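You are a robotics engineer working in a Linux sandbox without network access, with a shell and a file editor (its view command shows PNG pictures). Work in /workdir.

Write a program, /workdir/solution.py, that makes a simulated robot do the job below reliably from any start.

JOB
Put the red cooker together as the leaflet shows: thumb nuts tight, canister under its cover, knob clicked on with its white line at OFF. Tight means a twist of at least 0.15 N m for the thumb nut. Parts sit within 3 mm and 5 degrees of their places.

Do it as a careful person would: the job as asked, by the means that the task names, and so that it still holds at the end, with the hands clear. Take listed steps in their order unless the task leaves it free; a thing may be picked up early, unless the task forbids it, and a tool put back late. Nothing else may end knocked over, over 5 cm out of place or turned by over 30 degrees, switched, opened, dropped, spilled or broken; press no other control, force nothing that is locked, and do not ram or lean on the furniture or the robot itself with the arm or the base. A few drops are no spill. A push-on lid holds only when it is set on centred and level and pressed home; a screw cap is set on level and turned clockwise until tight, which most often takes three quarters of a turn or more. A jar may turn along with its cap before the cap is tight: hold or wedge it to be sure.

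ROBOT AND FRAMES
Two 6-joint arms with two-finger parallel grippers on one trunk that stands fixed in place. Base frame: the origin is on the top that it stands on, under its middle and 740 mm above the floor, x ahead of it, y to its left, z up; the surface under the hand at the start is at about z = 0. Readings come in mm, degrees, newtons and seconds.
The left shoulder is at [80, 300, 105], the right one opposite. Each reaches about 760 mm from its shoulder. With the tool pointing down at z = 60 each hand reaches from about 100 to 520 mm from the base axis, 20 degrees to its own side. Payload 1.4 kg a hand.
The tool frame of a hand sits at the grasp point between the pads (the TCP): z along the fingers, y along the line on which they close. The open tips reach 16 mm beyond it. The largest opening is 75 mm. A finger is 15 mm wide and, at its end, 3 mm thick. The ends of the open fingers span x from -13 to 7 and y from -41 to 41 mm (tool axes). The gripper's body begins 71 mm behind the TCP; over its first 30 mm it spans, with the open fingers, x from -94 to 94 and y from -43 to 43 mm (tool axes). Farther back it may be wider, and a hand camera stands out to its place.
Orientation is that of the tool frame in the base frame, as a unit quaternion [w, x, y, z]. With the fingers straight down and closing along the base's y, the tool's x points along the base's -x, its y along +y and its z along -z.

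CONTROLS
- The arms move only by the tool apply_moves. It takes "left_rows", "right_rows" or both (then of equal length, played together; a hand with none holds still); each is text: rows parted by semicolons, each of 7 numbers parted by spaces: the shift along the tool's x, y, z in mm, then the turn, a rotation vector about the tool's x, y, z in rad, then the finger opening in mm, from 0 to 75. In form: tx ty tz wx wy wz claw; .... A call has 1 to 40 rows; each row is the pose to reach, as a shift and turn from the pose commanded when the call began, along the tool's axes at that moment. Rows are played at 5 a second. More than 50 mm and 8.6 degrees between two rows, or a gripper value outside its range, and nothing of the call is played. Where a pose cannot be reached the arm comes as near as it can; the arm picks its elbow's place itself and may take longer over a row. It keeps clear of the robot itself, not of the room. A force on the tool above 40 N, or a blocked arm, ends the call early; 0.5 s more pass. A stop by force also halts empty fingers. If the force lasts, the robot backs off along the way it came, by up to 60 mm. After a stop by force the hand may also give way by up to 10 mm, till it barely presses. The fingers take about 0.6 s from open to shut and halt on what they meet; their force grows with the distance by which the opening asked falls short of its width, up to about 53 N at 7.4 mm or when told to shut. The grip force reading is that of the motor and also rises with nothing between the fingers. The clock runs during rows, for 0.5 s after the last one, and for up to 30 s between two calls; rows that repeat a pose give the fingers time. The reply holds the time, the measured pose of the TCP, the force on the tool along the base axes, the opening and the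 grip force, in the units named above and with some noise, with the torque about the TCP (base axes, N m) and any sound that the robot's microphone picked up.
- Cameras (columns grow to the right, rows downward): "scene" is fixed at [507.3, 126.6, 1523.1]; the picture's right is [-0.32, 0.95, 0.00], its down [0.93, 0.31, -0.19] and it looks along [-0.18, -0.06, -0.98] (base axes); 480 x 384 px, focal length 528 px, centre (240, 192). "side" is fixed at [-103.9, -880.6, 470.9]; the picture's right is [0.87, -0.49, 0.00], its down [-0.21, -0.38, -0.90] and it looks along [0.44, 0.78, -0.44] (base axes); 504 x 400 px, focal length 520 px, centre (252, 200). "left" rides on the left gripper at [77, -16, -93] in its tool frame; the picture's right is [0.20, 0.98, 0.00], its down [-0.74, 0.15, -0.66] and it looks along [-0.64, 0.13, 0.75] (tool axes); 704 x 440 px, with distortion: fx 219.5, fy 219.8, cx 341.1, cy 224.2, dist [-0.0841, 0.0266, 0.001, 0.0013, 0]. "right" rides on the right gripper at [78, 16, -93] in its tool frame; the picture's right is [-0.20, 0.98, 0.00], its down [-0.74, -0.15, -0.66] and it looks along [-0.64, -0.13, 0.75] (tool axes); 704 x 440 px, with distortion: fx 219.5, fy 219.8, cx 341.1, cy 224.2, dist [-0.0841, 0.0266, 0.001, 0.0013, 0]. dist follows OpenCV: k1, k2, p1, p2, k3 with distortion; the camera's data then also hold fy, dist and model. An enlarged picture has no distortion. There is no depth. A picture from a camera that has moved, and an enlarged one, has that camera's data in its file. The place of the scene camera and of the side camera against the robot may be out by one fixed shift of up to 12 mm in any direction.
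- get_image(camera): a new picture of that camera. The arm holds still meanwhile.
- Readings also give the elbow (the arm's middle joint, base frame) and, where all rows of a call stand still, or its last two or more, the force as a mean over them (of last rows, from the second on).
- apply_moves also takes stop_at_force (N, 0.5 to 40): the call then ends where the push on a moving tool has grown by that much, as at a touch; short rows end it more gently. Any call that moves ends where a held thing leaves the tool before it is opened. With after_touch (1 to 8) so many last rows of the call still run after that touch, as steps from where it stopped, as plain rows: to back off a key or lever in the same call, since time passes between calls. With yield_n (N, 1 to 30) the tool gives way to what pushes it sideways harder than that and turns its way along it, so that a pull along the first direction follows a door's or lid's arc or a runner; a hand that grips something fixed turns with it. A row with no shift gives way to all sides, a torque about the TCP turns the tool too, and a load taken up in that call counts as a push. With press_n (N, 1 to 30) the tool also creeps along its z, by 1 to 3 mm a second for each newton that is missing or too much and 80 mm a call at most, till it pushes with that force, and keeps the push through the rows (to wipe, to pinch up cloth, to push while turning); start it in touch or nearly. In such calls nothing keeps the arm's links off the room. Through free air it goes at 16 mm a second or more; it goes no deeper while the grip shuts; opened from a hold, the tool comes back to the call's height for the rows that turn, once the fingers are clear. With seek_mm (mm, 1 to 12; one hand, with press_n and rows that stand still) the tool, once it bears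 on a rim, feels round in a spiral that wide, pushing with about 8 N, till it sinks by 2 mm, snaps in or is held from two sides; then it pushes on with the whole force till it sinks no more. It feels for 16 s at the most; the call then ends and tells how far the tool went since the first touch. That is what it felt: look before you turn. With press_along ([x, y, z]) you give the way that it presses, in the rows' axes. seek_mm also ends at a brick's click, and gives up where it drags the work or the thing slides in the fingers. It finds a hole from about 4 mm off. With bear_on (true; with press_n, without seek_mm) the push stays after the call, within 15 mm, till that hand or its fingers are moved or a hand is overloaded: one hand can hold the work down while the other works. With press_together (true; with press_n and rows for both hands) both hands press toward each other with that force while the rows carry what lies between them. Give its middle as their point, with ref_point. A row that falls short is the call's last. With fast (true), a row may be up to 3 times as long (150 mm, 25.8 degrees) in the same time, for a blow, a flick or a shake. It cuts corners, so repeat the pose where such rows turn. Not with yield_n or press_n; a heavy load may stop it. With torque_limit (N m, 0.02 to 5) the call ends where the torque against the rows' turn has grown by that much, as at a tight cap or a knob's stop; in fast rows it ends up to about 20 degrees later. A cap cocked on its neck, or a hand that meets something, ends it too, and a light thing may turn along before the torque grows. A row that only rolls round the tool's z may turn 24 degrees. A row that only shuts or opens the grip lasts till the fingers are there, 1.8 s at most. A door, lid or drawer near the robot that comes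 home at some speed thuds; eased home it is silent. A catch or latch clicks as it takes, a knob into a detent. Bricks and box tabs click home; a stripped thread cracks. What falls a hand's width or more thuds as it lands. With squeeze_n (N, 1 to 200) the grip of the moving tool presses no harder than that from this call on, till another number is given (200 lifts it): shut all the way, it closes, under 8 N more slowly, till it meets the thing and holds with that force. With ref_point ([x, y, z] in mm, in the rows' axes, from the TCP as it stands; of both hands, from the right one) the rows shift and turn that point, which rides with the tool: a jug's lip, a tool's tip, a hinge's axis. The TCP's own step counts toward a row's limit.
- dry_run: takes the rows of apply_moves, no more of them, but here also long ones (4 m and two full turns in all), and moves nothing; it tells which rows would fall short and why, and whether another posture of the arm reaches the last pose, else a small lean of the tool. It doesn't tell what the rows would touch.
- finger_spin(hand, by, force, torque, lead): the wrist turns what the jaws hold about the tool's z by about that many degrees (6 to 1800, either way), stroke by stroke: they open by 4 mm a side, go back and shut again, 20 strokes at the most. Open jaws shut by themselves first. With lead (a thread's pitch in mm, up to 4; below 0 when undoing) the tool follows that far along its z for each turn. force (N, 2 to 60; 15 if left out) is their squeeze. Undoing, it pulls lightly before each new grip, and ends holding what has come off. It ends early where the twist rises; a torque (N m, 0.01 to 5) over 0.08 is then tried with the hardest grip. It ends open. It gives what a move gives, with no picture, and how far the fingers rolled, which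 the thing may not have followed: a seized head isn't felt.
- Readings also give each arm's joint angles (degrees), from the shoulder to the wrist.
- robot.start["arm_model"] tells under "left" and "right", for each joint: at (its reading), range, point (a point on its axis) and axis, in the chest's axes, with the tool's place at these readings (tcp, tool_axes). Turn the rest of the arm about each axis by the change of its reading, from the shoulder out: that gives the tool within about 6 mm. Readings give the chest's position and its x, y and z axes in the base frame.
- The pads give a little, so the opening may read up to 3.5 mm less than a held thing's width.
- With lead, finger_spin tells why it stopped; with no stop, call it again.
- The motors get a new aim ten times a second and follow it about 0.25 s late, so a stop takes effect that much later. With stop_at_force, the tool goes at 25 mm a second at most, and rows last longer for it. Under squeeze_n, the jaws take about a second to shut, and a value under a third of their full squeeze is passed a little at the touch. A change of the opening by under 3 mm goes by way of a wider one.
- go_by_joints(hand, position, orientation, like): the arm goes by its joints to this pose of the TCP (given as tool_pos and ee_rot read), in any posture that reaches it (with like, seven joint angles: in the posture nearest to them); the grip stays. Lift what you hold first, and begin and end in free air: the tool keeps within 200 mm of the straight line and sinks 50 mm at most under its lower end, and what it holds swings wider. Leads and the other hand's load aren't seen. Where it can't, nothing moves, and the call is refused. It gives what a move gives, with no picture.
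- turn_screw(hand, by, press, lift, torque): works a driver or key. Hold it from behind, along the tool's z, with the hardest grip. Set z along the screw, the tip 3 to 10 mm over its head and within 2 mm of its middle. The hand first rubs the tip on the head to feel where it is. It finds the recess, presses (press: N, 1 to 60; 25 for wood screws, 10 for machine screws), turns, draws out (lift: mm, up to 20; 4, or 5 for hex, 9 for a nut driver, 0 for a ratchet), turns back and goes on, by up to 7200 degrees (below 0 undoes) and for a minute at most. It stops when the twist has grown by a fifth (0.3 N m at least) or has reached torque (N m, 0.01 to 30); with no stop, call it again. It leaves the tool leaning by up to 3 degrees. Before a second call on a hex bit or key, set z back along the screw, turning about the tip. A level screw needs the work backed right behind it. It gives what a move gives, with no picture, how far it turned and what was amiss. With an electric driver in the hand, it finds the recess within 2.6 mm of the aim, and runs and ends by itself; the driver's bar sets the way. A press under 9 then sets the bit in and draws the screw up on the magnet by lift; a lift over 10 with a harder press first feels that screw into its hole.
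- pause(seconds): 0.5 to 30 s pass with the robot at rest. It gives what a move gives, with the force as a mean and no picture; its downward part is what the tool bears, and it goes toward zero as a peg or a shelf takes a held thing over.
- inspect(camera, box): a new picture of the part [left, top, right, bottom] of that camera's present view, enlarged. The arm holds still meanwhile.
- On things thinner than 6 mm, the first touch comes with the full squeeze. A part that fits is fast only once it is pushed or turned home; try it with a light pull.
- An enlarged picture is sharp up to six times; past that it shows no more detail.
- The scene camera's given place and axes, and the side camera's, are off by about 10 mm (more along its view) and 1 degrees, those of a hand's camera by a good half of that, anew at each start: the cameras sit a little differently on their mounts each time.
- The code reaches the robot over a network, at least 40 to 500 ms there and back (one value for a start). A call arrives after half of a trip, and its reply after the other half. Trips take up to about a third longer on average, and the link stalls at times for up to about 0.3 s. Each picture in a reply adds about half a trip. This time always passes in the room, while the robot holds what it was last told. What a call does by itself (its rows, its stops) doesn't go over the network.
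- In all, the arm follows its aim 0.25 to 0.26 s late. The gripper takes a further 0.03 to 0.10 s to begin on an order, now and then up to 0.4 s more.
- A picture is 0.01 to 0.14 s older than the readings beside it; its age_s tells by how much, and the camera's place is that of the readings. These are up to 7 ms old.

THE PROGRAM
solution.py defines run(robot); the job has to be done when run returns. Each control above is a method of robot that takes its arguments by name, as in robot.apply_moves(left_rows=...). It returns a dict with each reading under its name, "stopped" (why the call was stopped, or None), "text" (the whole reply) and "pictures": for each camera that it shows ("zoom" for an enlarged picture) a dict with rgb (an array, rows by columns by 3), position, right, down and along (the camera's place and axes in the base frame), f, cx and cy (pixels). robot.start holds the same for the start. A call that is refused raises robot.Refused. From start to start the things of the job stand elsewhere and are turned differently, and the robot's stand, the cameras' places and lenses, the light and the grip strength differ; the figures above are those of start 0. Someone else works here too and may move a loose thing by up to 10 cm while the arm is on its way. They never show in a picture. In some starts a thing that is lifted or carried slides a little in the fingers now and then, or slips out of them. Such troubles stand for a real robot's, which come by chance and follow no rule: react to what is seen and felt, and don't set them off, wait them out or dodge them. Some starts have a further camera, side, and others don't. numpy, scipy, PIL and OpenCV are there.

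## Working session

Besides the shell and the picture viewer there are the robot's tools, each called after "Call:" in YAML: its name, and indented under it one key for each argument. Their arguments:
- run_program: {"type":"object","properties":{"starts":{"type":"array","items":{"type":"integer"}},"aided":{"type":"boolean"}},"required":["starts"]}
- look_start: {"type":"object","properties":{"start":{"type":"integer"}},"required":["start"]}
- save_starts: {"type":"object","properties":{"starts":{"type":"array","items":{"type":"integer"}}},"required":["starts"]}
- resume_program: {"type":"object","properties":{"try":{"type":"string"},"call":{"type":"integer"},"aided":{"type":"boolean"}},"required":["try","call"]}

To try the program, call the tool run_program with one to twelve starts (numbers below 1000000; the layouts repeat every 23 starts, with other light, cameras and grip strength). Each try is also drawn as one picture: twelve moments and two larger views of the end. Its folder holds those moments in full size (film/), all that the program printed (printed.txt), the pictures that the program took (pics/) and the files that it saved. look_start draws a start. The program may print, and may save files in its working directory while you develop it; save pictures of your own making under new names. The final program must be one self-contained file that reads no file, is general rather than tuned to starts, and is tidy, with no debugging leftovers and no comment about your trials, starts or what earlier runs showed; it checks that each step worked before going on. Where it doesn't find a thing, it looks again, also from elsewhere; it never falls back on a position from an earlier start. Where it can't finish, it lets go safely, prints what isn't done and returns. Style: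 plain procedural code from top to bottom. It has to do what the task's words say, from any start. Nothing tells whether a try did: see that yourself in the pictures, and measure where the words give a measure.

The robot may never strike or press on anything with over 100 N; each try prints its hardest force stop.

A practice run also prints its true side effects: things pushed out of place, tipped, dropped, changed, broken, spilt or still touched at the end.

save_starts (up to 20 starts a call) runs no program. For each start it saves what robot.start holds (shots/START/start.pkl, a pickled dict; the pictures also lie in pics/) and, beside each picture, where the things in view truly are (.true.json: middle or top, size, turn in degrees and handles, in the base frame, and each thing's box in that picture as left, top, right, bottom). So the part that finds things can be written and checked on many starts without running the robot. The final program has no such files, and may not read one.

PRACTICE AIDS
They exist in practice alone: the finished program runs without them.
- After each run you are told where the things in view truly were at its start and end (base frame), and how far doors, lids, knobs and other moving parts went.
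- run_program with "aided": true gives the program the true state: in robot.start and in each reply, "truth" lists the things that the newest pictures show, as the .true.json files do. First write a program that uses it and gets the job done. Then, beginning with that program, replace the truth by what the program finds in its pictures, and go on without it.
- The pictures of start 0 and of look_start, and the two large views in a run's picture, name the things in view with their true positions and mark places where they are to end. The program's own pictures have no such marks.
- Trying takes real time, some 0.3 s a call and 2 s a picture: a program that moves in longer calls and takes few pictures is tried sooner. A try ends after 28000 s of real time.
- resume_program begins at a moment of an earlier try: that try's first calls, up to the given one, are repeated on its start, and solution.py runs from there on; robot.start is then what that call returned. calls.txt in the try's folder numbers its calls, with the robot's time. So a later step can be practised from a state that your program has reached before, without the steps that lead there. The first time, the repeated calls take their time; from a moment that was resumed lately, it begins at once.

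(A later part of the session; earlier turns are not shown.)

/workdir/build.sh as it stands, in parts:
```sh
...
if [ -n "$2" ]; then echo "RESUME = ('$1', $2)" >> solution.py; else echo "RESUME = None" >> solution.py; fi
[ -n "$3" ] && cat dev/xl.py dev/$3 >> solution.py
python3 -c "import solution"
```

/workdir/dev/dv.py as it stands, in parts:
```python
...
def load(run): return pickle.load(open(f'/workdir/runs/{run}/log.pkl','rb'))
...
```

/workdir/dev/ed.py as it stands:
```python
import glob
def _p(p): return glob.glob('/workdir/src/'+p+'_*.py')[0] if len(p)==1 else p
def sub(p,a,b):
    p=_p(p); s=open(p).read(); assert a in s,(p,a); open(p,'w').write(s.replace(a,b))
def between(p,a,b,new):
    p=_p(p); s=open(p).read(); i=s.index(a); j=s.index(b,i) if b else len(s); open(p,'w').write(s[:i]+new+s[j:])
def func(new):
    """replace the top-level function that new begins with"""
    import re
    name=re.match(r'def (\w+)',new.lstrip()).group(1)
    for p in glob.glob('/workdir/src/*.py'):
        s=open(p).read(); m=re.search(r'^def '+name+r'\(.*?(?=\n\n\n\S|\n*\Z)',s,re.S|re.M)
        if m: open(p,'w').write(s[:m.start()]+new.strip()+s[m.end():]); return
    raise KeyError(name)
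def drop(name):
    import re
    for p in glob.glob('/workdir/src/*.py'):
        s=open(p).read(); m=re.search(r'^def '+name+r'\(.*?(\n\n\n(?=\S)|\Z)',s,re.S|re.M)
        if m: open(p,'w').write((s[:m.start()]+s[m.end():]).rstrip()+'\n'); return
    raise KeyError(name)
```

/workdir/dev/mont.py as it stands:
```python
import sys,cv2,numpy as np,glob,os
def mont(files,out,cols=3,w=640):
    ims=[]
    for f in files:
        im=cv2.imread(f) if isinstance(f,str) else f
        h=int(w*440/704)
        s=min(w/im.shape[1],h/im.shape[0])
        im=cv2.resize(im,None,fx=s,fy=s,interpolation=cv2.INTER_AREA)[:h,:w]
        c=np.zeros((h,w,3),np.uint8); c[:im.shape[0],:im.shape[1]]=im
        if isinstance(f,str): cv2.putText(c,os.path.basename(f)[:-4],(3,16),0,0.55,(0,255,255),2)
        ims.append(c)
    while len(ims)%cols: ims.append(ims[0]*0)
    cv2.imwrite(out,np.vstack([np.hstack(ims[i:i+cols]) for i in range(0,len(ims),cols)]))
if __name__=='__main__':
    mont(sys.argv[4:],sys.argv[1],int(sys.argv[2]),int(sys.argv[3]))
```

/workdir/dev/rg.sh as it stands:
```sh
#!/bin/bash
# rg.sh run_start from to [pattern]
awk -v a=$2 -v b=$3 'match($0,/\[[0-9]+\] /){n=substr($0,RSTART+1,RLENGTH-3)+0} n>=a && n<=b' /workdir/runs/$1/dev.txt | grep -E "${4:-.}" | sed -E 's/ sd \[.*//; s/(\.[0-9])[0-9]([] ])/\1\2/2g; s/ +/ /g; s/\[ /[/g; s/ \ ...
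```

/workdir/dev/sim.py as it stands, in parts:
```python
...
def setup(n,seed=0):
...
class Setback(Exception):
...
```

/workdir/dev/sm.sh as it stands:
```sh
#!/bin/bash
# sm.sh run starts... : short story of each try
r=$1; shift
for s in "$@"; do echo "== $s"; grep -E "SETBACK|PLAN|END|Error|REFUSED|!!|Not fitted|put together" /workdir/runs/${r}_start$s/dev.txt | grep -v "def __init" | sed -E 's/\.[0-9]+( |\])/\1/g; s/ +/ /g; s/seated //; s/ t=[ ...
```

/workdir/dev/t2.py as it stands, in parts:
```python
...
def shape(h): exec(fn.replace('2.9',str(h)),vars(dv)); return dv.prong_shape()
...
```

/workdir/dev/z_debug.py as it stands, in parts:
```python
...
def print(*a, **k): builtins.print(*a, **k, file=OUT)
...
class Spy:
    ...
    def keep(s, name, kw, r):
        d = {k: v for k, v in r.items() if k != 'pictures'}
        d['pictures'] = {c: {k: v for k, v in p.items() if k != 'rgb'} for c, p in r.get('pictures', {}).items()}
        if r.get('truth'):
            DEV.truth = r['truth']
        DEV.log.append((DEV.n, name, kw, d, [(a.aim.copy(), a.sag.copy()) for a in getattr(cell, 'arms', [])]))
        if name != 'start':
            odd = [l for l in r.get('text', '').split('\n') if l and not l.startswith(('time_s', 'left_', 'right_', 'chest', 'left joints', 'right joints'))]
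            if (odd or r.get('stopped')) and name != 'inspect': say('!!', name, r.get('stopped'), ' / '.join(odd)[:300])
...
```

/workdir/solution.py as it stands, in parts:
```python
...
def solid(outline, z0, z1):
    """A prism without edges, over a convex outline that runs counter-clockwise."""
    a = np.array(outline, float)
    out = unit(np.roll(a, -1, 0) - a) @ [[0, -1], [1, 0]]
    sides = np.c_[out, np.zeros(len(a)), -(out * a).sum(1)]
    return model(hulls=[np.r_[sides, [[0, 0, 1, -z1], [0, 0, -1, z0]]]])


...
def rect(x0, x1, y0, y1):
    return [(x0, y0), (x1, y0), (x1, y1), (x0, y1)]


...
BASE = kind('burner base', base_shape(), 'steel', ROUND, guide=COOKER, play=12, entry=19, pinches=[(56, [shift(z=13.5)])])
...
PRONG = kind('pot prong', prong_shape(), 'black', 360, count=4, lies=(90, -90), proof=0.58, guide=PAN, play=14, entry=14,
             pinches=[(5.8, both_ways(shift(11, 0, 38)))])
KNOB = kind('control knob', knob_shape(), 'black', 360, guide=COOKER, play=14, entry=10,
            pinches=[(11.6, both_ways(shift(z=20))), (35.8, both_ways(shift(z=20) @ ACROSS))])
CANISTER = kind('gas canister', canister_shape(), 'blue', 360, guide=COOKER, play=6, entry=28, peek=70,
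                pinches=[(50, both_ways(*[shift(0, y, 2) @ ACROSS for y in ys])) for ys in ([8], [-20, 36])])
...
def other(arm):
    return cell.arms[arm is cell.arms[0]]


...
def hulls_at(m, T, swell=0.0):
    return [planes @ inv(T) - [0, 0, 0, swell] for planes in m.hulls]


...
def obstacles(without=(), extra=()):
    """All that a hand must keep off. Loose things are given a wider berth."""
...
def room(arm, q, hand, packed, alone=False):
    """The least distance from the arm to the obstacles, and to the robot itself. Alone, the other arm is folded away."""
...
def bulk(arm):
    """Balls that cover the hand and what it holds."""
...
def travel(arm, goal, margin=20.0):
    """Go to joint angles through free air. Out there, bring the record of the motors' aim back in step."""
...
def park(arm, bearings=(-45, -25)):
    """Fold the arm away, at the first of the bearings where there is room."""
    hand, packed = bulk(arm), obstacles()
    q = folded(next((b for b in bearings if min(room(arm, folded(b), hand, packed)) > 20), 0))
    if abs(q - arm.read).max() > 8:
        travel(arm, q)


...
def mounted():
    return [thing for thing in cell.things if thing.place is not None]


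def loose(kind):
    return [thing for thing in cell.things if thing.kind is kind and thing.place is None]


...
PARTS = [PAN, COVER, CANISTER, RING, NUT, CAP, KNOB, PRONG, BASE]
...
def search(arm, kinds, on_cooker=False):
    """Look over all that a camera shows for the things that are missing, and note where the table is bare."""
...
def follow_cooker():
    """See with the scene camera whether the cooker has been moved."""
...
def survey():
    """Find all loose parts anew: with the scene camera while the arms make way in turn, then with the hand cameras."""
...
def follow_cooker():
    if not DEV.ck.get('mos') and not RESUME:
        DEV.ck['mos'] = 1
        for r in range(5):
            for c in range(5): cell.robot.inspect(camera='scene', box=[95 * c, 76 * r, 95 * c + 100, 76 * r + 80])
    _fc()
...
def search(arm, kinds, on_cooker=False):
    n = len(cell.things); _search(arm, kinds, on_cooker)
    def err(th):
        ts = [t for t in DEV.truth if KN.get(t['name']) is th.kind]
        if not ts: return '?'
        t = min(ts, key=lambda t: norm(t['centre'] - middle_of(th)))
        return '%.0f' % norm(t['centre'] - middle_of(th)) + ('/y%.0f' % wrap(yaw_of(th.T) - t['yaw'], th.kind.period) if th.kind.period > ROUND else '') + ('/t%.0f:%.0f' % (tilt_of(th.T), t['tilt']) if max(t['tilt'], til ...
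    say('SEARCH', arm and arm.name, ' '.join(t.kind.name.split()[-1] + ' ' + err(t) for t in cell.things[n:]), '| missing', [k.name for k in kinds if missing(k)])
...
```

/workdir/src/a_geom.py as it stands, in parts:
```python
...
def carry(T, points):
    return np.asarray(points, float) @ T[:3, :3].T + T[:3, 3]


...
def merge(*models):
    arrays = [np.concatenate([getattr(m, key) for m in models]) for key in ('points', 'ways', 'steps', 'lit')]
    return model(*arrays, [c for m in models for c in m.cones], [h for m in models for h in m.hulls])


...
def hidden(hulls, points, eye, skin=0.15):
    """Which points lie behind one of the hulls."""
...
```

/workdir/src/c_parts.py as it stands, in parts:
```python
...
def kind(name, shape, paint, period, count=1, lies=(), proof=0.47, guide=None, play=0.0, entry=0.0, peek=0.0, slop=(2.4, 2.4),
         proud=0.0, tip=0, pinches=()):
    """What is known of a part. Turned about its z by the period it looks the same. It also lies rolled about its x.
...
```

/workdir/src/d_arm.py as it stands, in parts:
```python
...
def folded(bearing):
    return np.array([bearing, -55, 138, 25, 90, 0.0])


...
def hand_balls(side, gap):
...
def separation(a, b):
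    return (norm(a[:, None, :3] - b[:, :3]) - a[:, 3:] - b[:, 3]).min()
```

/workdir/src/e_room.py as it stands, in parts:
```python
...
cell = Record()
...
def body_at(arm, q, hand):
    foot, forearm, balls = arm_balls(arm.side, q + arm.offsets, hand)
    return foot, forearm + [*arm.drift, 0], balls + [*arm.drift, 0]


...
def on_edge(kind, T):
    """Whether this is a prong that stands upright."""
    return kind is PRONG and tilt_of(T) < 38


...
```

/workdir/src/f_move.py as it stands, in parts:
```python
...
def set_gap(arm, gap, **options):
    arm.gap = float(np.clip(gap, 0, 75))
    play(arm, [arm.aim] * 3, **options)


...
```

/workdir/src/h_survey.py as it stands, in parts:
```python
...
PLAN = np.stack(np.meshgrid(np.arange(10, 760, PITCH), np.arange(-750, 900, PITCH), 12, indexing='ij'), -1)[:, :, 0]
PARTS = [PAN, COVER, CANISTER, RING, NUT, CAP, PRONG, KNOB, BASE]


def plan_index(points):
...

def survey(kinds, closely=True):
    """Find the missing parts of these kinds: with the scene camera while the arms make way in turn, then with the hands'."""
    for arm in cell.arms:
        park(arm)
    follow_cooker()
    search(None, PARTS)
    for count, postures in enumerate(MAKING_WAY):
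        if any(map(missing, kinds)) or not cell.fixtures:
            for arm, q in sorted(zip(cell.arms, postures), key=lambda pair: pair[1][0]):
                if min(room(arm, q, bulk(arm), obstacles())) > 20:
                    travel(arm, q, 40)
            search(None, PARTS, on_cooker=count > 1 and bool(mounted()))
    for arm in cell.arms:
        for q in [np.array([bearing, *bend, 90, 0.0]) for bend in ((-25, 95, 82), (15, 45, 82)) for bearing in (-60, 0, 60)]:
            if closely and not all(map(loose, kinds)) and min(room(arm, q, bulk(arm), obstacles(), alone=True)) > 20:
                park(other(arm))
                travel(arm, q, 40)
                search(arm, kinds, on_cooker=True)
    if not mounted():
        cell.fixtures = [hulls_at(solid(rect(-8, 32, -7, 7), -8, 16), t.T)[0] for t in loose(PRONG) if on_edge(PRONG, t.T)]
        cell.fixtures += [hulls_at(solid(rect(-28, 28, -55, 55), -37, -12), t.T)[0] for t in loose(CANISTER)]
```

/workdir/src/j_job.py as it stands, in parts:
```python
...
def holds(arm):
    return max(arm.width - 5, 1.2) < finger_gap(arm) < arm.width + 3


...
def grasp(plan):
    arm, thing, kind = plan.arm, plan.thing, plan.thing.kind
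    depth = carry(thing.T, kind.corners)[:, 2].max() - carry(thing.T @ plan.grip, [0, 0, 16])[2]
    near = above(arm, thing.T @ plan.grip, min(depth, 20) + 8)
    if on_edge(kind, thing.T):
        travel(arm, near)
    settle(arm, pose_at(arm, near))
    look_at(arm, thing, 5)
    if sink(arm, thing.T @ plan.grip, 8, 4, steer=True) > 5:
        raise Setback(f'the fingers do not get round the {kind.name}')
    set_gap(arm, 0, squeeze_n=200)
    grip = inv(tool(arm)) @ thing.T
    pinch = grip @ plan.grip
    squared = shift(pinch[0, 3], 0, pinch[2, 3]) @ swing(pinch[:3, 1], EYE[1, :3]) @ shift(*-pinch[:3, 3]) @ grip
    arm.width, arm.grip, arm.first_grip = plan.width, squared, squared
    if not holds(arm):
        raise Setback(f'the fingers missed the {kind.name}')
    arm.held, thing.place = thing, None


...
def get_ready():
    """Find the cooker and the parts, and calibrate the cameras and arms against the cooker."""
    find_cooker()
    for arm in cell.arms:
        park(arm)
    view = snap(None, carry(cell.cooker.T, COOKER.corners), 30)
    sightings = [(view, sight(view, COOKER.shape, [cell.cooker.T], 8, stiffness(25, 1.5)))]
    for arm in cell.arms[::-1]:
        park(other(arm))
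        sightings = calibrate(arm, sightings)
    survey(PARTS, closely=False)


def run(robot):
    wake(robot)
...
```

```bash
cd /workdir/dev; cat > /tmp/e2.py <<'EOF'
from ed import *
sub('j',"    set_gap(arm, 0, squeeze_n=200)\n    grip = inv","    arm.width = plan.width\n    set_gap(arm, 0, squeeze_n=200)\n    if not holds(arm):\n        raise Setback(f'the fingers missed the {kind.name}')\n    grip = inv")
sub('j',"""    arm.width, arm.grip, arm.first_grip = plan.width, squared, squared
    if not holds(arm):
        raise Setback(f'the fingers missed the {kind.name}')
    arm.held, thing.place = thing, None""","    arm.held, arm.grip, arm.first_grip, thing.place = thing, squared, squared, None")
EOF
PYTHONPATH=. python3 /tmp/e2.py; cat > cov.py <<'EOF'
from sim import *
import itertools
cams=[np.array(pickle.load(open(f'../shots/{n}/start.pkl','rb'))['pictures']['scene']['position']) for n in range(23)]
P=[]
for n in range(23):
    setup(n)
    for t in cell.things:
        if t.kind.radius<50: P.append(carry(t.T,t.kind.shape.points[np.linspace(0,len(t.kind.shape.points)-1,12).astype(int)]))
P=np.array(P); C={}
for b in (-80,-45,-20,0,20,35,50):
    C['f%d'%b]=folded(b); C['u%d'%b]=np.array([b,0,70,80,90,0.]); C['v%d'%b]=np.array([b,20,40,80,90,0.])
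H={}
for a in cell.arms:
    for k,q in C.items():
        hs=merge(*map(wrapped,body_at(a,q,hand_balls(a.side,75)))).hulls
        H[a.name,k]=np.array([hidden(hs,P.reshape(-1,3),c).reshape(-1,12) for c in cams])
def vis(l,r): return (H['left',l]|H['right',r]).mean(-1)<.2
def ok(l,r):
    A,B=[np.concatenate(body_at(a,C[k],hand_balls(a.side,75))) for a,k in zip(cell.arms,(l,r))]; return separation(A,B)>50 and A[:,1].max()<700 
pairs=[p for p in itertools.product(C,C) if ok(*p) and not (p[0][0]!='f' and int(p[0][1:])<-20) and p[0]!='f-80']
seen=vis('f-45','f-45'); print((~seen).sum()/23/23)
for i in range(5):
    p=max(pairs,key=lambda p:(seen|vis(*p)).sum()); seen|=vis(*p); print(p,(~seen).sum()/23/23)
print(np.unique(P[np.nonzero(~seen)[1]].mean(1).round(),axis=0,return_counts=True))
EOF
python3 cov.py
```

```text
1.606805293005671
('v50', 'v-80') 0.24196597353497165
('v-20', 'v50') 0.2117202268431002
('f50', 'f-80') 0.20415879017013233
('u50', 'f-80') 0.20226843100189038
('f-45', 'f-80') 0.20226843100189038
(array([[  94.,  476.,   13.],
       [ 107.,  451.,    9.],
       [ 117.,  467.,    6.],
       [ 121.,  445.,   13.],
       [ 129.,  207.,    9.],
       [ 133.,  433.,   13.],
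       [ 136.,  454.,    6.],
       [ 137.,  455.,    6.],
       [ 148.,  185.,    9.],
       [ 151.,  207.,    6.],
       [ 152.,  211.,    9.],
       [ 155.,  451.,    6.],
       [ 161.,  208.,   13.],
       [ 173.,  307.,    9.],
       [ 175.,  445.,   11.],
       [ 176.,  270.,   10.],
       [ 176.,  295.,    9.],
       [ 190., -356.,   10.],
       [ 190.,  477.,   18.],
       [ 191.,  171.,    6.],
       [ 192.,  436.,   13.],
       [ 193., -369.,   10.],
       [ 193.,  291.,    9.],
       [ 194.,  347.,   12.],
       [ 195.,  333.,   14.],
       [ 196., -400.,   16.],
       [ 196., -393.,   18.],
       [ 196.,  413.,   12.],
       [ 199.,  164.,   13.],
       [ 199.,  448.,   14.],
       [ 207., -396.,   18.],
       [ 209.,  286.,   17.],
       [ 213.,  448.,   21.],
       [ 219., -413.,   16.],
       [ 225.,  394.,   17.],
       [ 227., -424.,   16.],
       [ 228.,  390.,   21.],
       [ 230.,  369.,   17.],
       [ 237.,  380.,   14.],
       [ 241.,  441.,   21.],
       [ 244.,  245.,   21.],
       [ 252.,  443.,   21.],
       [ 266.,  238.,   14.]]), array([1, 2, 2, 2, 1, 4, 2, 2, 1, 1, 1, 3, 1, 6, 2, 2, 4, 3, 1, 1, 3, 3, 2, 9, 3, 4, 4, 5, 1, 2, 4, 2, 1, 1, 5, 1, 4, 1, 4, 2, 1, 2, 1]))
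```

```bash
cd /workdir/dev; cat >> cov.py <<'EOF'
for r in ('v-80','v-45','f-80','u-45'):
    print(r,(~(vis('f-45','f-45')|vis('v50',r))).sum()/529,(~(vis('f-45','f-45')|vis('v50',r)|vis('v-20','v50'))).sum()/529,(~(vis('f-45','f-45')|vis('v50',r)|vis('f-45','v50'))).sum()/529)
EOF
python3 cov.py | tail -4; cat > /tmp/e2.py <<'EOF'
from ed import *
sub('h',"PRONG, KNOB, BASE]\n","PRONG, KNOB, BASE]\nMAKING_WAY = [[np.array([bearing, 20, 40, 80, 90, 0.0]) for bearing in pair] for pair in ((50, -45), (-20, 50))]\n")
func('''def survey(kinds, closely=True):
    """Find the missing parts of these kinds: with the scene camera while the arms make way in turn, then with the hands'."""
    for arm in cell.arms:
        park(arm)
    follow_cooker()
    search(None, kinds)
    if mounted():
        search(None, kinds, on_cooker=True)
    for postures in MAKING_WAY:
        if any(map(missing, kinds)):
            for arm, q in sorted(zip(cell.arms, postures), key=lambda pair: pair[1][0]):
                if min(room(arm, q, bulk(arm), obstacles())) > 20:
                    travel(arm, q, 40)
            search(None, kinds)
    for arm in cell.arms:
        for q in [np.array([bearing, *bend, 90, 0.0]) for bend in ((-25, 95, 82), (15, 45, 82)) for bearing in (-60, 0, 60)]:
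            if closely and not all(map(loose, kinds)) and min(room(arm, q, bulk(arm), obstacles(), alone=True)) > 20:
                park(other(arm))
                travel(arm, q, 40)
                search(arm, kinds, on_cooker=True)''')
sub('j',"    survey(PARTS, closely=False)\n","""    survey(PARTS, closely=False)
    cell.fixtures = [hulls_at(solid(rect(-8, 32, -7, 7), -8, 16), t.T)[0] for t in loose(PRONG) if on_edge(PRONG, t.T)]
    cell.fixtures += [hulls_at(solid(rect(-28, 28, -55, 55), -37, -12), t.T)[0] for t in loose(CANISTER)]
""")
EOF
PYTHONPATH=. python3 /tmp/e2.py; cd ..; sed -i 's|^\[ -n "\$3" \]|[ -n "$ONLY" ] \&\& echo "STEPS[:] = [s for s in STEPS if s[0].name.split()[-1] in '"'"'$ONLY'"'"'.split()]" >> solution.py\n&|' build.sh; cat build.sh; ONLY="knob canister cover" ./build.sh; tail -2 solution.py; grep -n "if mounted():" src/j_job.py
```

```text
v-80 0.24196597353497165 0.21172022684310018 0.22873345935727787
v-45 0.3818525519848771 0.2551984877126654 0.2722117202268431
f-80 0.30812854442344045 0.24763705103969755 0.2646502835538752
u-45 0.34593572778827975 0.23440453686200377 0.2514177693761815
#!/bin/bash
# build.sh final | build.sh [run call [experiment.py]]
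cd /workdir; cat src/[a-y]_*.py > solution.py
[ "$1" = final ] && exit
cat dev/z_debug.py >> solution.py
if [ -n "$2" ]; then echo "RESUME = ('$1', $2)" >> solution.py; else echo "RESUME = None" >> solution.py; fi
[ -n "$ONLY" ] && echo "STEPS[:] = [s for s in STEPS if s[0].name.split()[-1] in '$ONLY'.split()]" >> solution.py
[ -n "$3" ] && cat dev/xl.py dev/$3 >> solution.py
python3 -c "import solution"
RESUME = None
STEPS[:] = [s for s in STEPS if s[0].name.split()[-1] in 'knob canister cover'.split()]
79:    if mounted():
```

```bash
cd /workdir; sed -i '79s/if mounted():/if screen.kind is not PAN:/' src/j_job.py; ONLY="knob canister cover" ./build.sh
```

```text
(no output)
```

Call:
run_program:
  starts: [0,1]
  aided: true

```text
start 0: the program ran to its end; ended at 675 s after 399 calls; force stops 2, the hardest at 42 N; side effects: none; picture: runs/021_start0/film.png
truly, at the start (base frame, mm): red cooker middle [385.0, 38.0, 42.0], turned -92.0 degrees; drip pan middle [420.0, 350.0, 19.0], turned -87.0 degrees; burner base middle [298.0, 531.0, 13.0], turned -132.0 degrees; flame ring middle [177.0, 445.0, 12.0], turned 180.0 degrees; burner cap middle [154.0, 210.0, 8.0], turned 160.0 degrees; pot prong middle [272.0, -187.0, 34.0], turned 180.0 degrees; pot prong middle [272.0, -234.0, 34.0], turned 180.0 degrees; pot prong middle [272.0, -281.0, 34.0], turned 180.0 degrees; pot prong middle [272.0, -328.0, 34.0], turned 180.0 degrees; blue gas canister middle [440.0, -199.0, 37.0], turned -90.0 degrees; canister cover middle [440.0, -302.0, 21.0], turned -90.0 degrees; thumb nut middle [231.0, -501.0, 9.0], turned 105.0 degrees; thumb nut middle [349.0, -496.0, 9.0], turned -52.0 degrees; control knob middle [209.0, -395.0, 21.0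], turned 8.0 degrees; slotted draining board middle [375.0, -287.0, 13.0], turned -90.0 degrees; grey draining board middle [368.0, 349.0, 4.0], turned -89.0 degrees
truly, at the end (base frame, mm): red cooker middle [385.0, 37.0, 42.0], turned -92.0 degrees; drip pan middle [420.0, 350.0, 19.0], turned -87.0 degrees; burner base middle [298.0, 531.0, 13.0], turned -132.0 degrees; flame ring middle [177.0, 445.0, 12.0], turned 180.0 degrees; burner cap middle [154.0, 210.0, 8.0], turned 160.0 degrees; pot prong middle [272.0, -187.0, 34.0], turned 180.0 degrees; pot prong middle [272.0, -234.0, 34.0], turned 180.0 degrees; pot prong middle [272.0, -281.0, 34.0], turned 180.0 degrees; pot prong middle [272.0, -328.0, 34.0], turned 180.0 degrees; blue gas canister middle [413.0, -76.0, 41.0], turned -92.0 degrees; canister cover middle [413.0, -76.0, 79.0], turned -92.0 degrees; thumb nut middle [231.0, -501.0, 9.0], turned 105.0 degrees; thumb nut middle [349.0, -496.0, 9.0], turned -52.0 degrees; control knob middle [288.0, -71.0, 86.0], turned -92.0 degrees; grey draining board middle [368.0, 349.0, 4.0], turned -89.0 degrees; slotted draining board middle [375.0, -287.0, 13.0], turned -90.0 degrees

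start 1: the program ran to its end; ended at 539 s after 271 calls; force stops 1, the hardest at 40 N; side effects: none; picture: runs/021_start1/film.png
truly, at the start (base frame, mm): red cooker middle [395.0, 238.0, 42.0], turned -90.0 degrees; drip pan middle [494.0, 626.0, 19.0], turned -11.0 degrees; burner base middle [117.0, 446.0, 13.0], turned 100.0 degrees; flame ring middle [144.0, 574.0, 7.0], turned -97.0 degrees; burner cap middle [322.0, 640.0, 16.0], turned 104.0 degrees; pot prong middle [272.0, 13.0, 34.0], turned 180.0 degrees; pot prong middle [272.0, -34.0, 34.0], turned 180.0 degrees; pot prong middle [272.0, -81.0, 34.0], turned 180.0 degrees; pot prong middle [272.0, -128.0, 34.0], turned 180.0 degrees; blue gas canister middle [440.0, 1.0, 37.0], turned -90.0 degrees; canister cover middle [440.0, -102.0, 21.0], turned -90.0 degrees; thumb nut middle [387.0, -266.0, 9.0], turned 84.0 degrees; thumb nut middle [414.0, -311.0, 9.0], turned -90.0 degrees; control knob middle [126.0, -185.0, 13.0], turned -180.0 degrees; slotted draining board middle [375.0, -87.0, 13.0], turned -90.0 degrees; cooker leaflet middle [650.0, 233.0, 133.0], turned -90.0 degrees
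truly, at the end (base frame, mm): red cooker middle [395.0, 238.0, 42.0], turned -90.0 degrees; drip pan middle [494.0, 626.0, 19.0], turned -11.0 degrees; burner base middle [117.0, 446.0, 13.0], turned 100.0 degrees; flame ring middle [144.0, 574.0, 7.0], turned -97.0 degrees; burner cap middle [322.0, 640.0, 16.0], turned 104.0 degrees; pot prong middle [272.0, 13.0, 34.0], turned 180.0 degrees; pot prong middle [272.0, -34.0, 34.0], turned 180.0 degrees; pot prong middle [272.0, -81.0, 34.0], turned 180.0 degrees; pot prong middle [272.0, -128.0, 34.0], turned 180.0 degrees; blue gas canister middle [428.0, 126.0, 41.0], turned -90.0 degrees; canister cover middle [440.0, -102.0, 21.0], turned -90.0 degrees; thumb nut middle [387.0, -266.0, 9.0], turned 84.0 degrees; thumb nut middle [414.0, -311.0, 9.0], turned -90.0 degrees; control knob middle [303.0, 125.0, 86.0], turned -89.0 degrees; grey draining board middle [375.0, 553.0, 4.0], turned -90.0 degrees; green t-shirt middle [564.0, -585.0, 35.0], its own corners (two of the hem, then the upper outer ends) [[483.0, -580.0, 2.0], [559.0, -562.0, 1.0], [580.0, -683.0, 1.0], [503.0, -512.0, 3.0]], the middle of its top edge [656.0, -638.0, 2.0], 17% lying open
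```

```bash
cd /workdir; dev/sm.sh 021 0 1; dev/rg.sh 021_start1 100 300 "PLAN|press|off_seat|sink|TRUE|!!|sits|SETB" | cut -c1-200 | head -70
```

```text
== 0
[108] knob right cost 3 from [ 212 -395 4] tilt 0 to [ 160. -113 4. ] False lean 0 w 11
[135] knob right cost 0 from [ 157 -115 -3] tilt 1 to [291 -71 73 ] True lean 15 w 11
[165] !! apply_moves None heard: snap
[172] !! apply_moves stopped in row 3 (right hand): the force on the tool passed its limit at 42 N (the readings are from after th
[173] !! apply_moves None stops so far: 1, the hardest at 42 N
[177] canister right cost 0 from [ 444 -198 37. ] tilt 0 to [413 -73 37 ] True lean 10 w 50
[178] !! apply_moves None stops so far: 1, the hardest at 42 N
[179] !! go_by_joints None stops so far: 1, the hardest at 42 N
[181] !! apply_moves None stops so far: 1, the hardest at 42 N
[211] cover right cost 0 from [ 443 -304 -0] tilt 0 to [413 -78 66. ] True lean 10 w 11
[212] !! apply_moves None stops so far: 1, the hardest at 42 N
[321] !! apply_moves stopped in row 3 (right hand): the force on the tool passed its limit at 40 N (the readings are from after th
[321] SETBACK the right arm was held up
[322] !! pause None stops so far: 2, the hardest at 42 N
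[323] !! apply_moves None stops so far: 2, the hardest at 42 N
[327] !! go_by_joints None stops so far: 2, the hardest at 42 N
[329] !! apply_moves None stops so far: 2, the hardest at 42 N
[344] cover right cost 1 from [ 436 -303 1] tilt 1 to [421 -80 66. ] True lean 10 w 55
[345] !! apply_moves None stops so far: 2, the hardest at 42 N
[354] !! apply_moves stopped in row 9 (right hand): the held thing left the tool; the commanded pose is now the measured one stops
[354] SETBACK the right arm was held up
[355] !! pause None stops so far: 2, the hardest at 42 N
[356] !! apply_moves None stops so far: 2, the hardest at 42 N
[362] !! go_by_joints None stops so far: 2, the hardest at 42 N
[366] cover right cost 1 from [ 458 -309 -1] tilt 0 to [421 -80 66. ] True lean 10 w 55
[367] !! apply_moves None stops so far: 2, the hardest at 42 N
The cooker is put together.
[399] END
== 1
[122] knob right cost 2 from [ 127 -182 3] tilt 0 to [130. -61 4. ] False lean 0 w 11
[125] SETBACK the control knob is not where it was
[135] knob right cost 5 from [ 143 -237 4] tilt 0 to [ 130. -151 4. ] False lean -20 w 11
[158] knob left cost 1 from [ 129 -153 5] tilt 1 to [303 125 73 ] True lean 5 w 35
[187] !! apply_moves None heard: snap
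[194] !! apply_moves stopped in row 3 (left hand): the force on the tool passed its limit at 40 N (the readings are from after the
[195] !! apply_moves None stops so far: 1, the hardest at 40 N
[199] canister left cost 0 from [442 3 35] tilt 0 to [425 125 37 ] True lean 10 w 50
[200] !! apply_moves None stops so far: 1, the hardest at 40 N
[201] !! go_by_joints None stops so far: 1, the hardest at 40 N
[203] !! apply_moves None stops so far: 1, the hardest at 40 N
[236] SETBACK the gas canister does not sit in its place
[237] !! pause None stops so far: 1, the hardest at 40 N
[238] !! apply_moves None stops so far: 1, the hardest at 40 N
[243] SETBACK no hand can bring the gas canister to its place
[244] !! pause None stops so far: 1, the hardest at 40 N
[245] !! apply_moves None stops so far: 1, the hardest at 40 N
[250] SETBACK no hand can bring the gas canister to its place
[251] !! pause None stops so far: 1, the hardest at 40 N
[252] !! apply_moves None stops so far: 1, the hardest at 40 N
[257] SETBACK no hand can bring the gas canister to its place
[258] !! pause None stops so far: 1, the hardest at 40 N
[259] !! apply_moves None stops so far: 1, the hardest at 40 N
[264] SETBACK no hand can bring the gas canister to its place
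[265] !! pause None stops so far: 1, the hardest at 40 N
[266] !! apply_moves None stops so far: 1, the hardest at 40 N
[271] SETBACK no hand can bring the gas canister to its place
AssertionError: too many setbacks
[271] END
[122] off_seat [355.17 -69.5 89.3] [306.0 -180.2 -69.5 0. 0. -89.3] [([126.0, -185.0, 13.0], -180.0, 0)]
[122] PLAN control knob right cost 2.9 from [127.96 -182.6 3.9] tilt 0 to [130. -61.0 4.] seated False lean 0 w 11.6 t=328 cpu=95
[125] SETBACK the control knob is not where it was
[135] off_seat [397.23 -69.4 89.5] [361.1 -165.5 -69.4 0. 0. -89.5] [([142.0, -240.0, 13.0], -179.0, 0)]
[135] PLAN control knob right cost 5.3 from [143.41 -237.4 4.0] tilt 0 to [130. -151.0 4.] seated False lean -20 w 11.6 t=368 cpu=104
[144] sink left -0.3 [2.1, 1.8, 3.5] [-0.32 -0.1]
[156] sink left 13.8 [-0.2, 5.6, 17.4] [-0.18 -2.2]
[158] TRUE [([395.0, 238.0, 42.0], -90.0, 0, {}), ([133.0, -151.0, 13.0], -89.0, 0, {})]
[158] off_seat [329.14 -67.5 0.9] [277.0 -177.9 -67.6 -0.0 -0.5 -0.7] [([133.0, -151.0, 13.0], -89.0, 0)]
[158] PLAN control knob left cost 1.0 from [129.81 -153.5 5.8] tilt 1 to [303.9 125.9 73.5] seated True lean 5 w 35.8 t=423 cpu=108
[161] off_seat [325.34 -67.6 0.7] [276.5 -171.7 -67.8 -0.6 -0.5 0.0] [([133.0, -151.0, 13.0], -89.0, 0)]
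[168] sink left -1.3 [1.8, -3.4, 0.9] [-0.27 -0.2]
[183] sink left -0.4 [1.5, 0.7, 1.4] [0.03 -0.4]
[185] off_seat [1.33 2.4 0.4] [-0.4 1.3 2.2 0.3 0.1 -0.2] [([302.0, 125.0, 91.0], -89.0, 1)]
press 3 [0.38 -0.3 -1.3] [0.2, 0.9, 2.5]
[187] !! apply_moves None heard: snap
press 6 [0.68 -0.0 -5.5] [2.4, -0.9, 1.9]
press 9 [0.77 0.3 -5.9] [4.3, -1.8, 9.5]
press 12 [0.57 0.2 -6.4] [2.7, -1.0, 17.1]
press 15 [0.19 0.2 -7.3] [2.4, -1.5, 23.1]
press 18 [-1.1 0.98 -8.7] [2.1, 0.0, 26.0]
press 21 [-1.01 1.3 -11.0] [1.0, -0.1, 27.8]
press 24 [-1.59 1.0 -12.1] [3.9, 0.9, 32.1]
[194] !! apply_moves stopped in row 3 (left hand): the force on the tool passed its limit at 40 N (the readings are from after the stop); the commanded pose is now the me
[195] !! apply_moves None stops so far: 1, the hardest at 40 N
[196] !! apply_moves None stops so far: 1, the hardest at 40 N
[197] !! apply_moves None stops so far: 1, the hardest at 40 N
[199] sits 0.72 d [1.3 0.2 -2.4] a [-0.0 -0.1 -0.0]
[199] sits 0.73 d [1.8 0.3 -2.6] a [0.8 0.0 -0.0]
[199] off_seat [1.38 -2.4 0.1] [-0.2 1.3 -2.4 -0.0 -0.1 -0.0] [([303.0, 125.0, 86.0], -89.0, 0)]
[199] TRUE [([395.0, 238.0, 42.0], -90.0, 0, {}), ([303.0, 125.0, 86.0], -89.0, 0, {})]
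[199] off_seat [123.73 -2.4 0.2] [122.6 16.5 -2.4 0. 0. -0.2] [([440.0, 1.0, 37.0], -90.0, 0)]
[199] PLAN gas canister left cost 0.6 from [442.94 3.2 35.0] tilt 0 to [425.1 125.7 37.5] seated True lean 10 w 50 t=513 cpu=114
[200] !! apply_moves None stops so far: 1, the hardest at 40 N
[201] !! go_by_joints None stops so far: 1, the hardest at 40 N
[202] off_seat [125. 2.3 0.14] [124.0 15.5 2.1 0.1 -0. -0.0] [([440.0, 1.0, 37.0], -90.0, 0)]
[203] !! apply_moves None stops so far: 1, the hardest at 40 N
[204] !! apply_moves None stops so far: 1, the hardest at 40 N
[205] !! apply_moves None stops so far: 1, the hardest at 40 N
[207] !! apply_moves None stops so far: 1, the hardest at 40 N
[208] !! apply_moves None stops so far: 1, the hardest at 40 N
[209] !! apply_moves None stops so far: 1, the hardest at 40 N
[210] !! apply_moves None stops so far: 1, the hardest at 40 N
[210] sink left -2.4 [8.8, -5.7, 1.5] [-1.29 0.5]
[211] !! apply_moves None stops so far: 1, the hardest at 40 N
[212] !! apply_moves None stops so far: 1, the hardest at 40 N
[214] !! apply_moves None stops so far: 1, the hardest at 40 N
[217] !! apply_moves None stops so far: 1, the hardest at 40 N
[218] !! apply_moves None stops so far: 1, the hardest at 40 N
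[221] !! apply_moves None stops so far: 1, the hardest at 40 N
[222] !! apply_moves None stops so far: 1, the hardest at 40 N
[223] !! apply_moves None stops so far: 1, the hardest at 40 N
[224] !! apply_moves None stops so far: 1, the hardest at 40 N
[225] !! apply_moves None stops so far: 1, the hardest at 40 N
[226] !! apply_moves None stops so far: 1, the hardest at 40 N
[227] !! apply_moves None stops so far: 1, the hardest at 40 N
[228] !! apply_moves None stops so far: 1, the hardest at 40 N
[229] !! apply_moves None stops so far: 1, the hardest at 40 N
[230] !! apply_moves None stops so far: 1, the hardest at 40 N
[230] sink left 4.4 [3.9, -1.5, 6.8] [0.66 -1.1]
[232] off_seat [1.25 4.2 0.3] [0.0 1.2 3.8 0.3 -0.7 -0.0] [([428.0, 126.0, 41.0], -90.0, 1)]
[233] !! apply_moves None stops so far: 1, the hardest at 40 N
[234] !! apply_moves None stops so far: 1, the hardest at 40 N
[236] sits 0.58 d [0.9 0.3 5.2] a [0.5 0. -0.1]
[236] sits 0.67 d [1.2 0.2 5.5] a [0.1 -0.8 -0.1]
[236] off_seat [1.04 5.9 0.5] [-0.3 0.9 5.2 0.5 0. -0.1] [([428.0, 126.0, 41.0], -90.0, 1)]
[236] SETBACK the gas canister does not sit in its place
[237] !! pause None stops so far: 1, the hardest at 40 N
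[238] !! apply_moves None stops so far: 1, the hardest at 40 N
[239] !! apply_moves None stops so far: 1, the hardest at 40 N
```

```bash
cd /workdir; sed -i "s/'left joints', 'right joints'))/'left joints', 'right joints', 'stops so far'))/" dev/z_debug.py; sed -i '/stops so far: [0-9]*, the hardest at [0-9]* N$/{/None stops so far/d}' runs/021_start*/dev.txt; ls runs/021_start0 runs/021_start0/film; dev/rg.sh 021_start0 200 399 "PLAN|off_seat|sink|!!|sits|SETB" | cut -c1-130 | head -60
```

```text
runs/021_start0:
calls.txt
ck0108.pkl
ck0135.pkl
ck0177.pkl
ck0211.pkl
ck0344.pkl
ck0366.pkl
dev.txt
film
film.png
log.pkl
pics
printed.txt
solution.py

runs/021_start0/film:
00_0s.png
01_28s.png
02_51s.png
03_101s.png
04_129s.png
05_200s.png
06_254s.png
07_315s.png
08_389s.png
09_458s.png
10_565s.png
11_675s.png
[205] sink left 4.5 [4.0, 2.1, 6.8] [0.34 1.6]
[207] off_seat [1.33 4.5 0.8] [0.5 1.2 3.8 0.5 0.3 -0.7] [([413.0, -76.0, 41.0], -93.0, 1)]
[211] sits 0.68 d [1.0 0.1 3.9] a [-0.2 -0. -0.0]
[211] sits 0.68 d [1.4 0.1 3.6] a [0.0 -0.1 0.0]
[211] off_seat [1.03 4.2 0.2] [-0.1 1.0 3.9 -0.2 -0. -0.0] [([413.0, -76.0, 41.0], -92.0, 0)]
[211] off_seat [227.85 -66.1 2.0] [224.5 38.5 -66.1 -0. -0. -177.9] [([440.0, -302.0, 21.0], -90.0, 0)]
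[211] PLAN canister cover right cost 0.2 from [443.11 -304.1 -0.1] tilt 0 to [413.4 -78.2 66.] seated True lean 10 w 11.6 t=501 cp
[213] off_seat [226.92 -60.1 2.5] [224.4 33.8 -61.2 -0.4 -0.4 2.4] [([440.0, -302.0, 21.0], -90.0, 0)]
[217] sink left -0.1 [-2.0, -0.4, 1.1] [-0.64 -0.9]
[233] sink left 3.7 [7.4, 4.6, 8.7] [-1.63 -0.6]
[235] off_seat [2.81 5.6 2.0] [-0.0 -3.0 2.1 -2.0 0.3 0.1] [([409.0, -77.0, 82.0], -92.0, 2)]
[246] sink left 0.8 [3.2, 3.1, 12.7] [-0.72 -0.5]
[248] off_seat [2.71 3.8 0.4] [-2.3 1.4 3.4 0.0 0.4 -0.2] [([412.0, -76.0, 79.0], -92.0, 0)]
[257] sink left 10.3 [2.1, 2.2, 15.2] [-0.42 -0.2]
[259] off_seat [1.12 9.5 0.2] [-0.0 -1.1 9.2 0.1 0.2 -0.0] [([408.0, -79.0, 85.0], -92.0, 0)]
[270] sink left 4.8 [2.8, 2.2, 15.4] [-0.57 0.3]
[272] off_seat [3.24 5.1 0.2] [-3.2 0.2 4.9 -0.0 0.1 -0.1] [([411.0, -76.0, 79.0], -92.0, 0)]
[285] sink left 9.9 [0.8, 0.4, 22.4] [0.48 1.0]
[287] off_seat [1.02 13.4 0.7] [1.0 -0.1 12.3 -0.5 -0.2 -0.3] [([414.0, -82.0, 85.0], -91.0, 0)]
[306] sink left 2.3 [-0.7, 3.3, 34.8] [-0.39 0.8]
[308] off_seat [5.72 8.0 1.0] [-4.3 3.7 7.3 0.3 0.1 -0.9] [([421.0, -75.0, 82.0], -91.0, 2)]
[321] !! apply_moves stopped in row 3 (right hand): the force on the tool passed its limit at 40 N (the readings are from after th
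[321] SETBACK the right arm was held up
[337] sink left 9.6 [-1.0, 0.4, 21.3] [-1.85 -0.1]
[344] off_seat [223.3 -63.36 0.6] [222.7 15.9 -64.3 -0.4 -0.3 0.3] [([439.0, -304.0, 21.0], -90.0, 0)]
[344] PLAN canister cover right cost 1.3 from [436.42 -303.3 1.6] tilt 1 to [421.3 -80.4 66.] seated True lean 10 w 55.6 t=789 cpu
[346] off_seat [227.29 -60.1 1.4] [226.7 16.0 -62.2 -1.0 -0.6 0.8] [([439.0, -304.0, 21.0], -90.0, 0)]
[350] sink left 0.6 [-0.3, 0.8, 2.2] [1.4 0.02]
[354] !! apply_moves stopped in row 9 (right hand): the held thing left the tool; the commanded pose is now the measured one stops
[354] SETBACK the right arm was held up
[366] off_seat [232.06 -67.1 0.0] [228.8 38.3 -67.1 0. 0. 179.9] [([456.0, -307.0, 21.0], -90.0, 0)]
[366] PLAN canister cover right cost 1.3 from [458.86 -309.4 -1.1] tilt 0 to [421.3 -80.4 66.] seated True lean 10 w 55.6 t=824 cp
[368] off_seat [230.75 -61.5 0.6] [228.2 34.2 -62.5 0.1 -0.9 -179.8] [([456.0, -307.0, 21.0], -90.0, 0)]
[372] sink left 0.0 [0.4, -0.5, 1.9] [-0.31 -1.7]
[392] sink left 0.3 [6.5, 3.9, 13.2] [-0.69 -0.]
[394] off_seat [0.35 0.4 0.3] [-0.0 -0.3 -0.0 -0.1 0.2 -0.1] [([413.0, -77.0, 79.0], -92.0, 0)]
[398] sits 0.62 d [1.0 1.1 0.6] a [-0.2 0.8 0.0]
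[398] sits 0.62 d [1.0 1.0 0.7] a [-0.1 0.9 0.0]
[398] off_seat [1.56 1.7 0.8] [1.1 -0.9 0.6 -0.2 0.8 0.0] [([413.0, -76.0, 79.0], -92.0, 0)]
```

View /workdir/runs/021_start0/film.png

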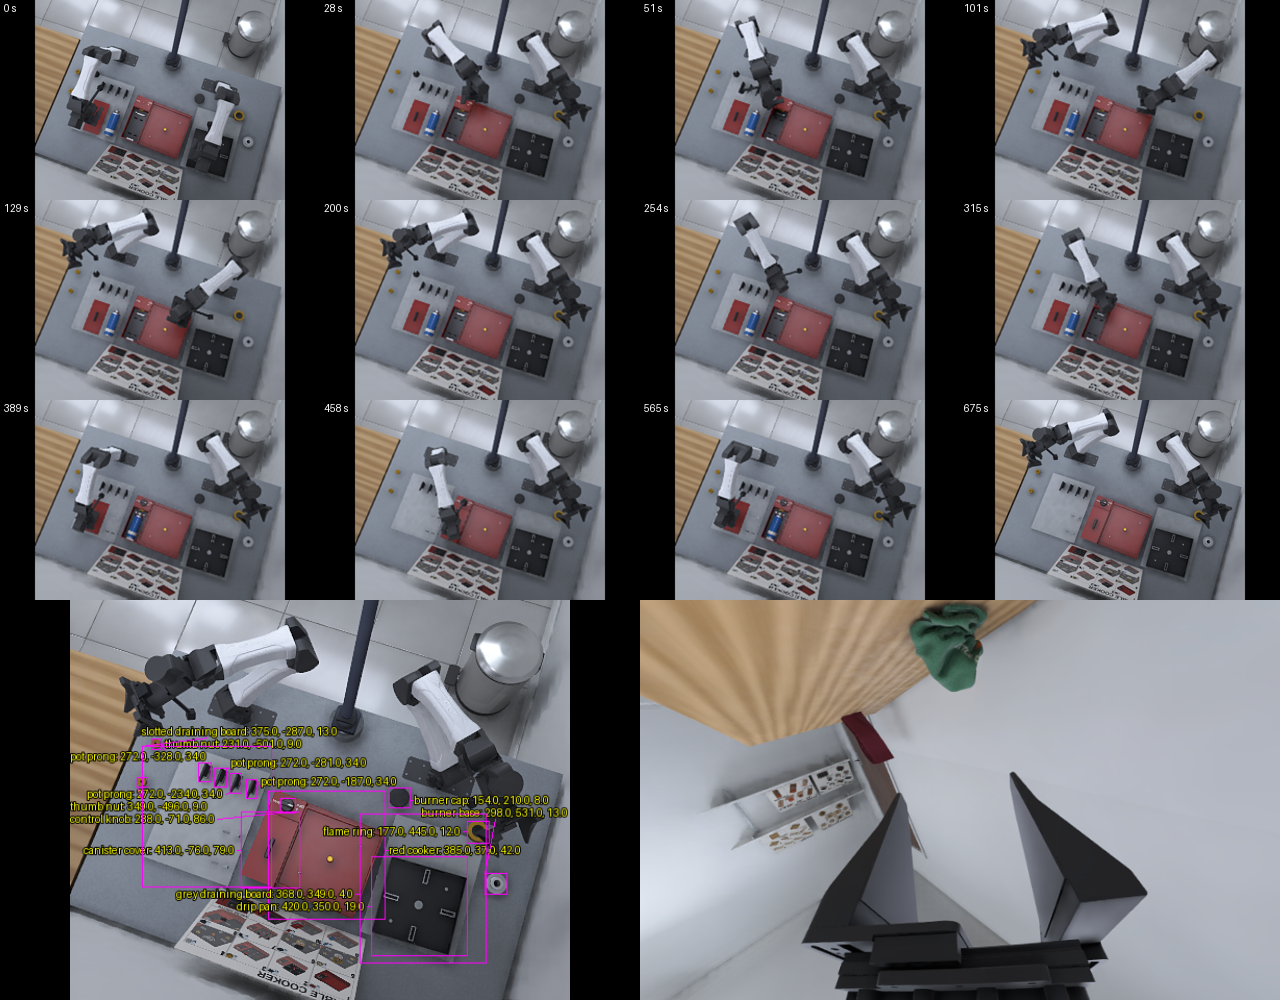

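```bash
cd /workdir; dev/rg.sh 021_start0 218 275 "look_|sink|swoop" | cut -c1-130 | head -50; cd dev; python3 ov.py 3 640 '021_start0:222,223,247,248,397,398'
```

```text
[220] look_in_hand 0.91 d [0.5 -0.9 -0.1] a [-0.2 0.1 0.3]
[220] look_in_hand 0.91 d [0.0 -0.5 -0.3] a [-0.2 0.1 0.4]
[222] look_at_cooker 0.69 d [0.7 1.1 -3.3] a [-0.4 0.0 0.6]
[223] look_in_hand 0.75 d [-0.4 -0.2 -1.2] a [0.1 -0.1 0.3]
[223] look_in_hand 0.75 d [-0.1 -0.4 -0.3] a [0.0 0.0 0.7]
[227] look_at_cooker 0.76 d [-1.3 -0.7 2.0] a [0.2 -0.1 -0.3]
[228] look_in_hand 0.80 d [0.5 -0.0 0.0] a [-0.2 0.3 -0.0]
[228] look_in_hand 0.79 d [0.3 -0.5 -0.2] a [-0.0 0.2 0.6]
[230] swoop [0.46 0.1 -0.2 -0.2 -0.0 -0.2]
[233] sink left 3.7 [7.4, 4.6, 8.7] [-1.63 -0.6]
[234] look_at_cooker 0.70 d [1.0 -0.8 -0.4] a [-0.0 -0.2 0.1]
[235] look_in_hand 0.81 d [-0.8 -0.1 0.1] a [-2.5 -0.2 0.0]
[235] look_in_hand 0.62 d [0.0 -0.7 0.1] a [-0.5 0.2 0.0]
[238] look_at_cooker 0.71 d [1.9 0.6 -0.3] a [0.0 -0.3 -0.5]
[239] look_in_hand 0.78 d [0.1 0.0 -0.0] a [0.0 -0.0 0.0]
[239] look_in_hand 0.78 d [0.1 0.0 -0.0] a [0.0 -0.0 0.0]
[242] swoop [0.01 -0.2 0.2 0.1 0.0 -0.0]
[246] sink left 0.8 [3.2, 3.1, 12.7] [-0.72 -0.5]
[247] look_at_cooker 0.70 d [-2.3 -2.5 -4.5] a [-0.1 0. 0.1]
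[248] look_in_hand 0.82 d [-0.2 0.1 0.0] a [-0.2 0.3 0.0]
[248] look_in_hand 0.82 d [-0.1 0.1 -0.0] a [-0.2 0.1 0.0]
[252] look_at_cooker 0.69 d [-0.3 -0.0 1.3] a [0.0 0.1 -0.0]
[253] look_in_hand 0.73 d [-0.0 0.5 1.1] a [0.0 1.0 0.1]
[253] look_in_hand 0.72 d [-0.1 0.6 0.8] a [-0.2 0.6 0.0]
[255] swoop [-0.06 -0.2 -1.1 0.0 -0.1 -0.1]
[257] sink left 10.3 [2.1, 2.2, 15.2] [-0.42 -0.2]
[258] look_at_cooker 0.70 d [-1.5 -0.4 -1.4] a [-0.0 -0.1 -0.0]
[259] look_in_hand 0.80 d [-0.1 -0.2 -0.7] a [-0.9 0.1 -0.0]
[259] look_in_hand 0.78 d [-0.2 0.3 0.0] a [-0.9 0.5 0.0]
[262] look_at_cooker 0.71 d [2.3 0.4 0.1] a [0.2 0.5 0.4]
[263] look_in_hand 0.81 d [-0.2 0.2 0.4] a [-0.2 0.6 -0.0]
[263] look_in_hand 0.76 d [-0.2 0.1 -0.1] a [-0.9 0.3 0.0]
[267] swoop [-0.34 0.1 -0.3 0.1 -0.1 0.0]
[270] sink left 4.8 [2.8, 2.2, 15.4] [-0.57 0.3]
[271] look_at_cooker 0.72 d [-0.6 -0.4 -1.7] a [0.0 -0.1 0.0]
[272] look_in_hand 0.80 d [-0.3 -0.1 0.2] a [-1.1 -0.2 -0.0]
[272] look_in_hand 0.78 d [-0.5 0.0 0.1] a [-1.6 -0.0 0.0]
```

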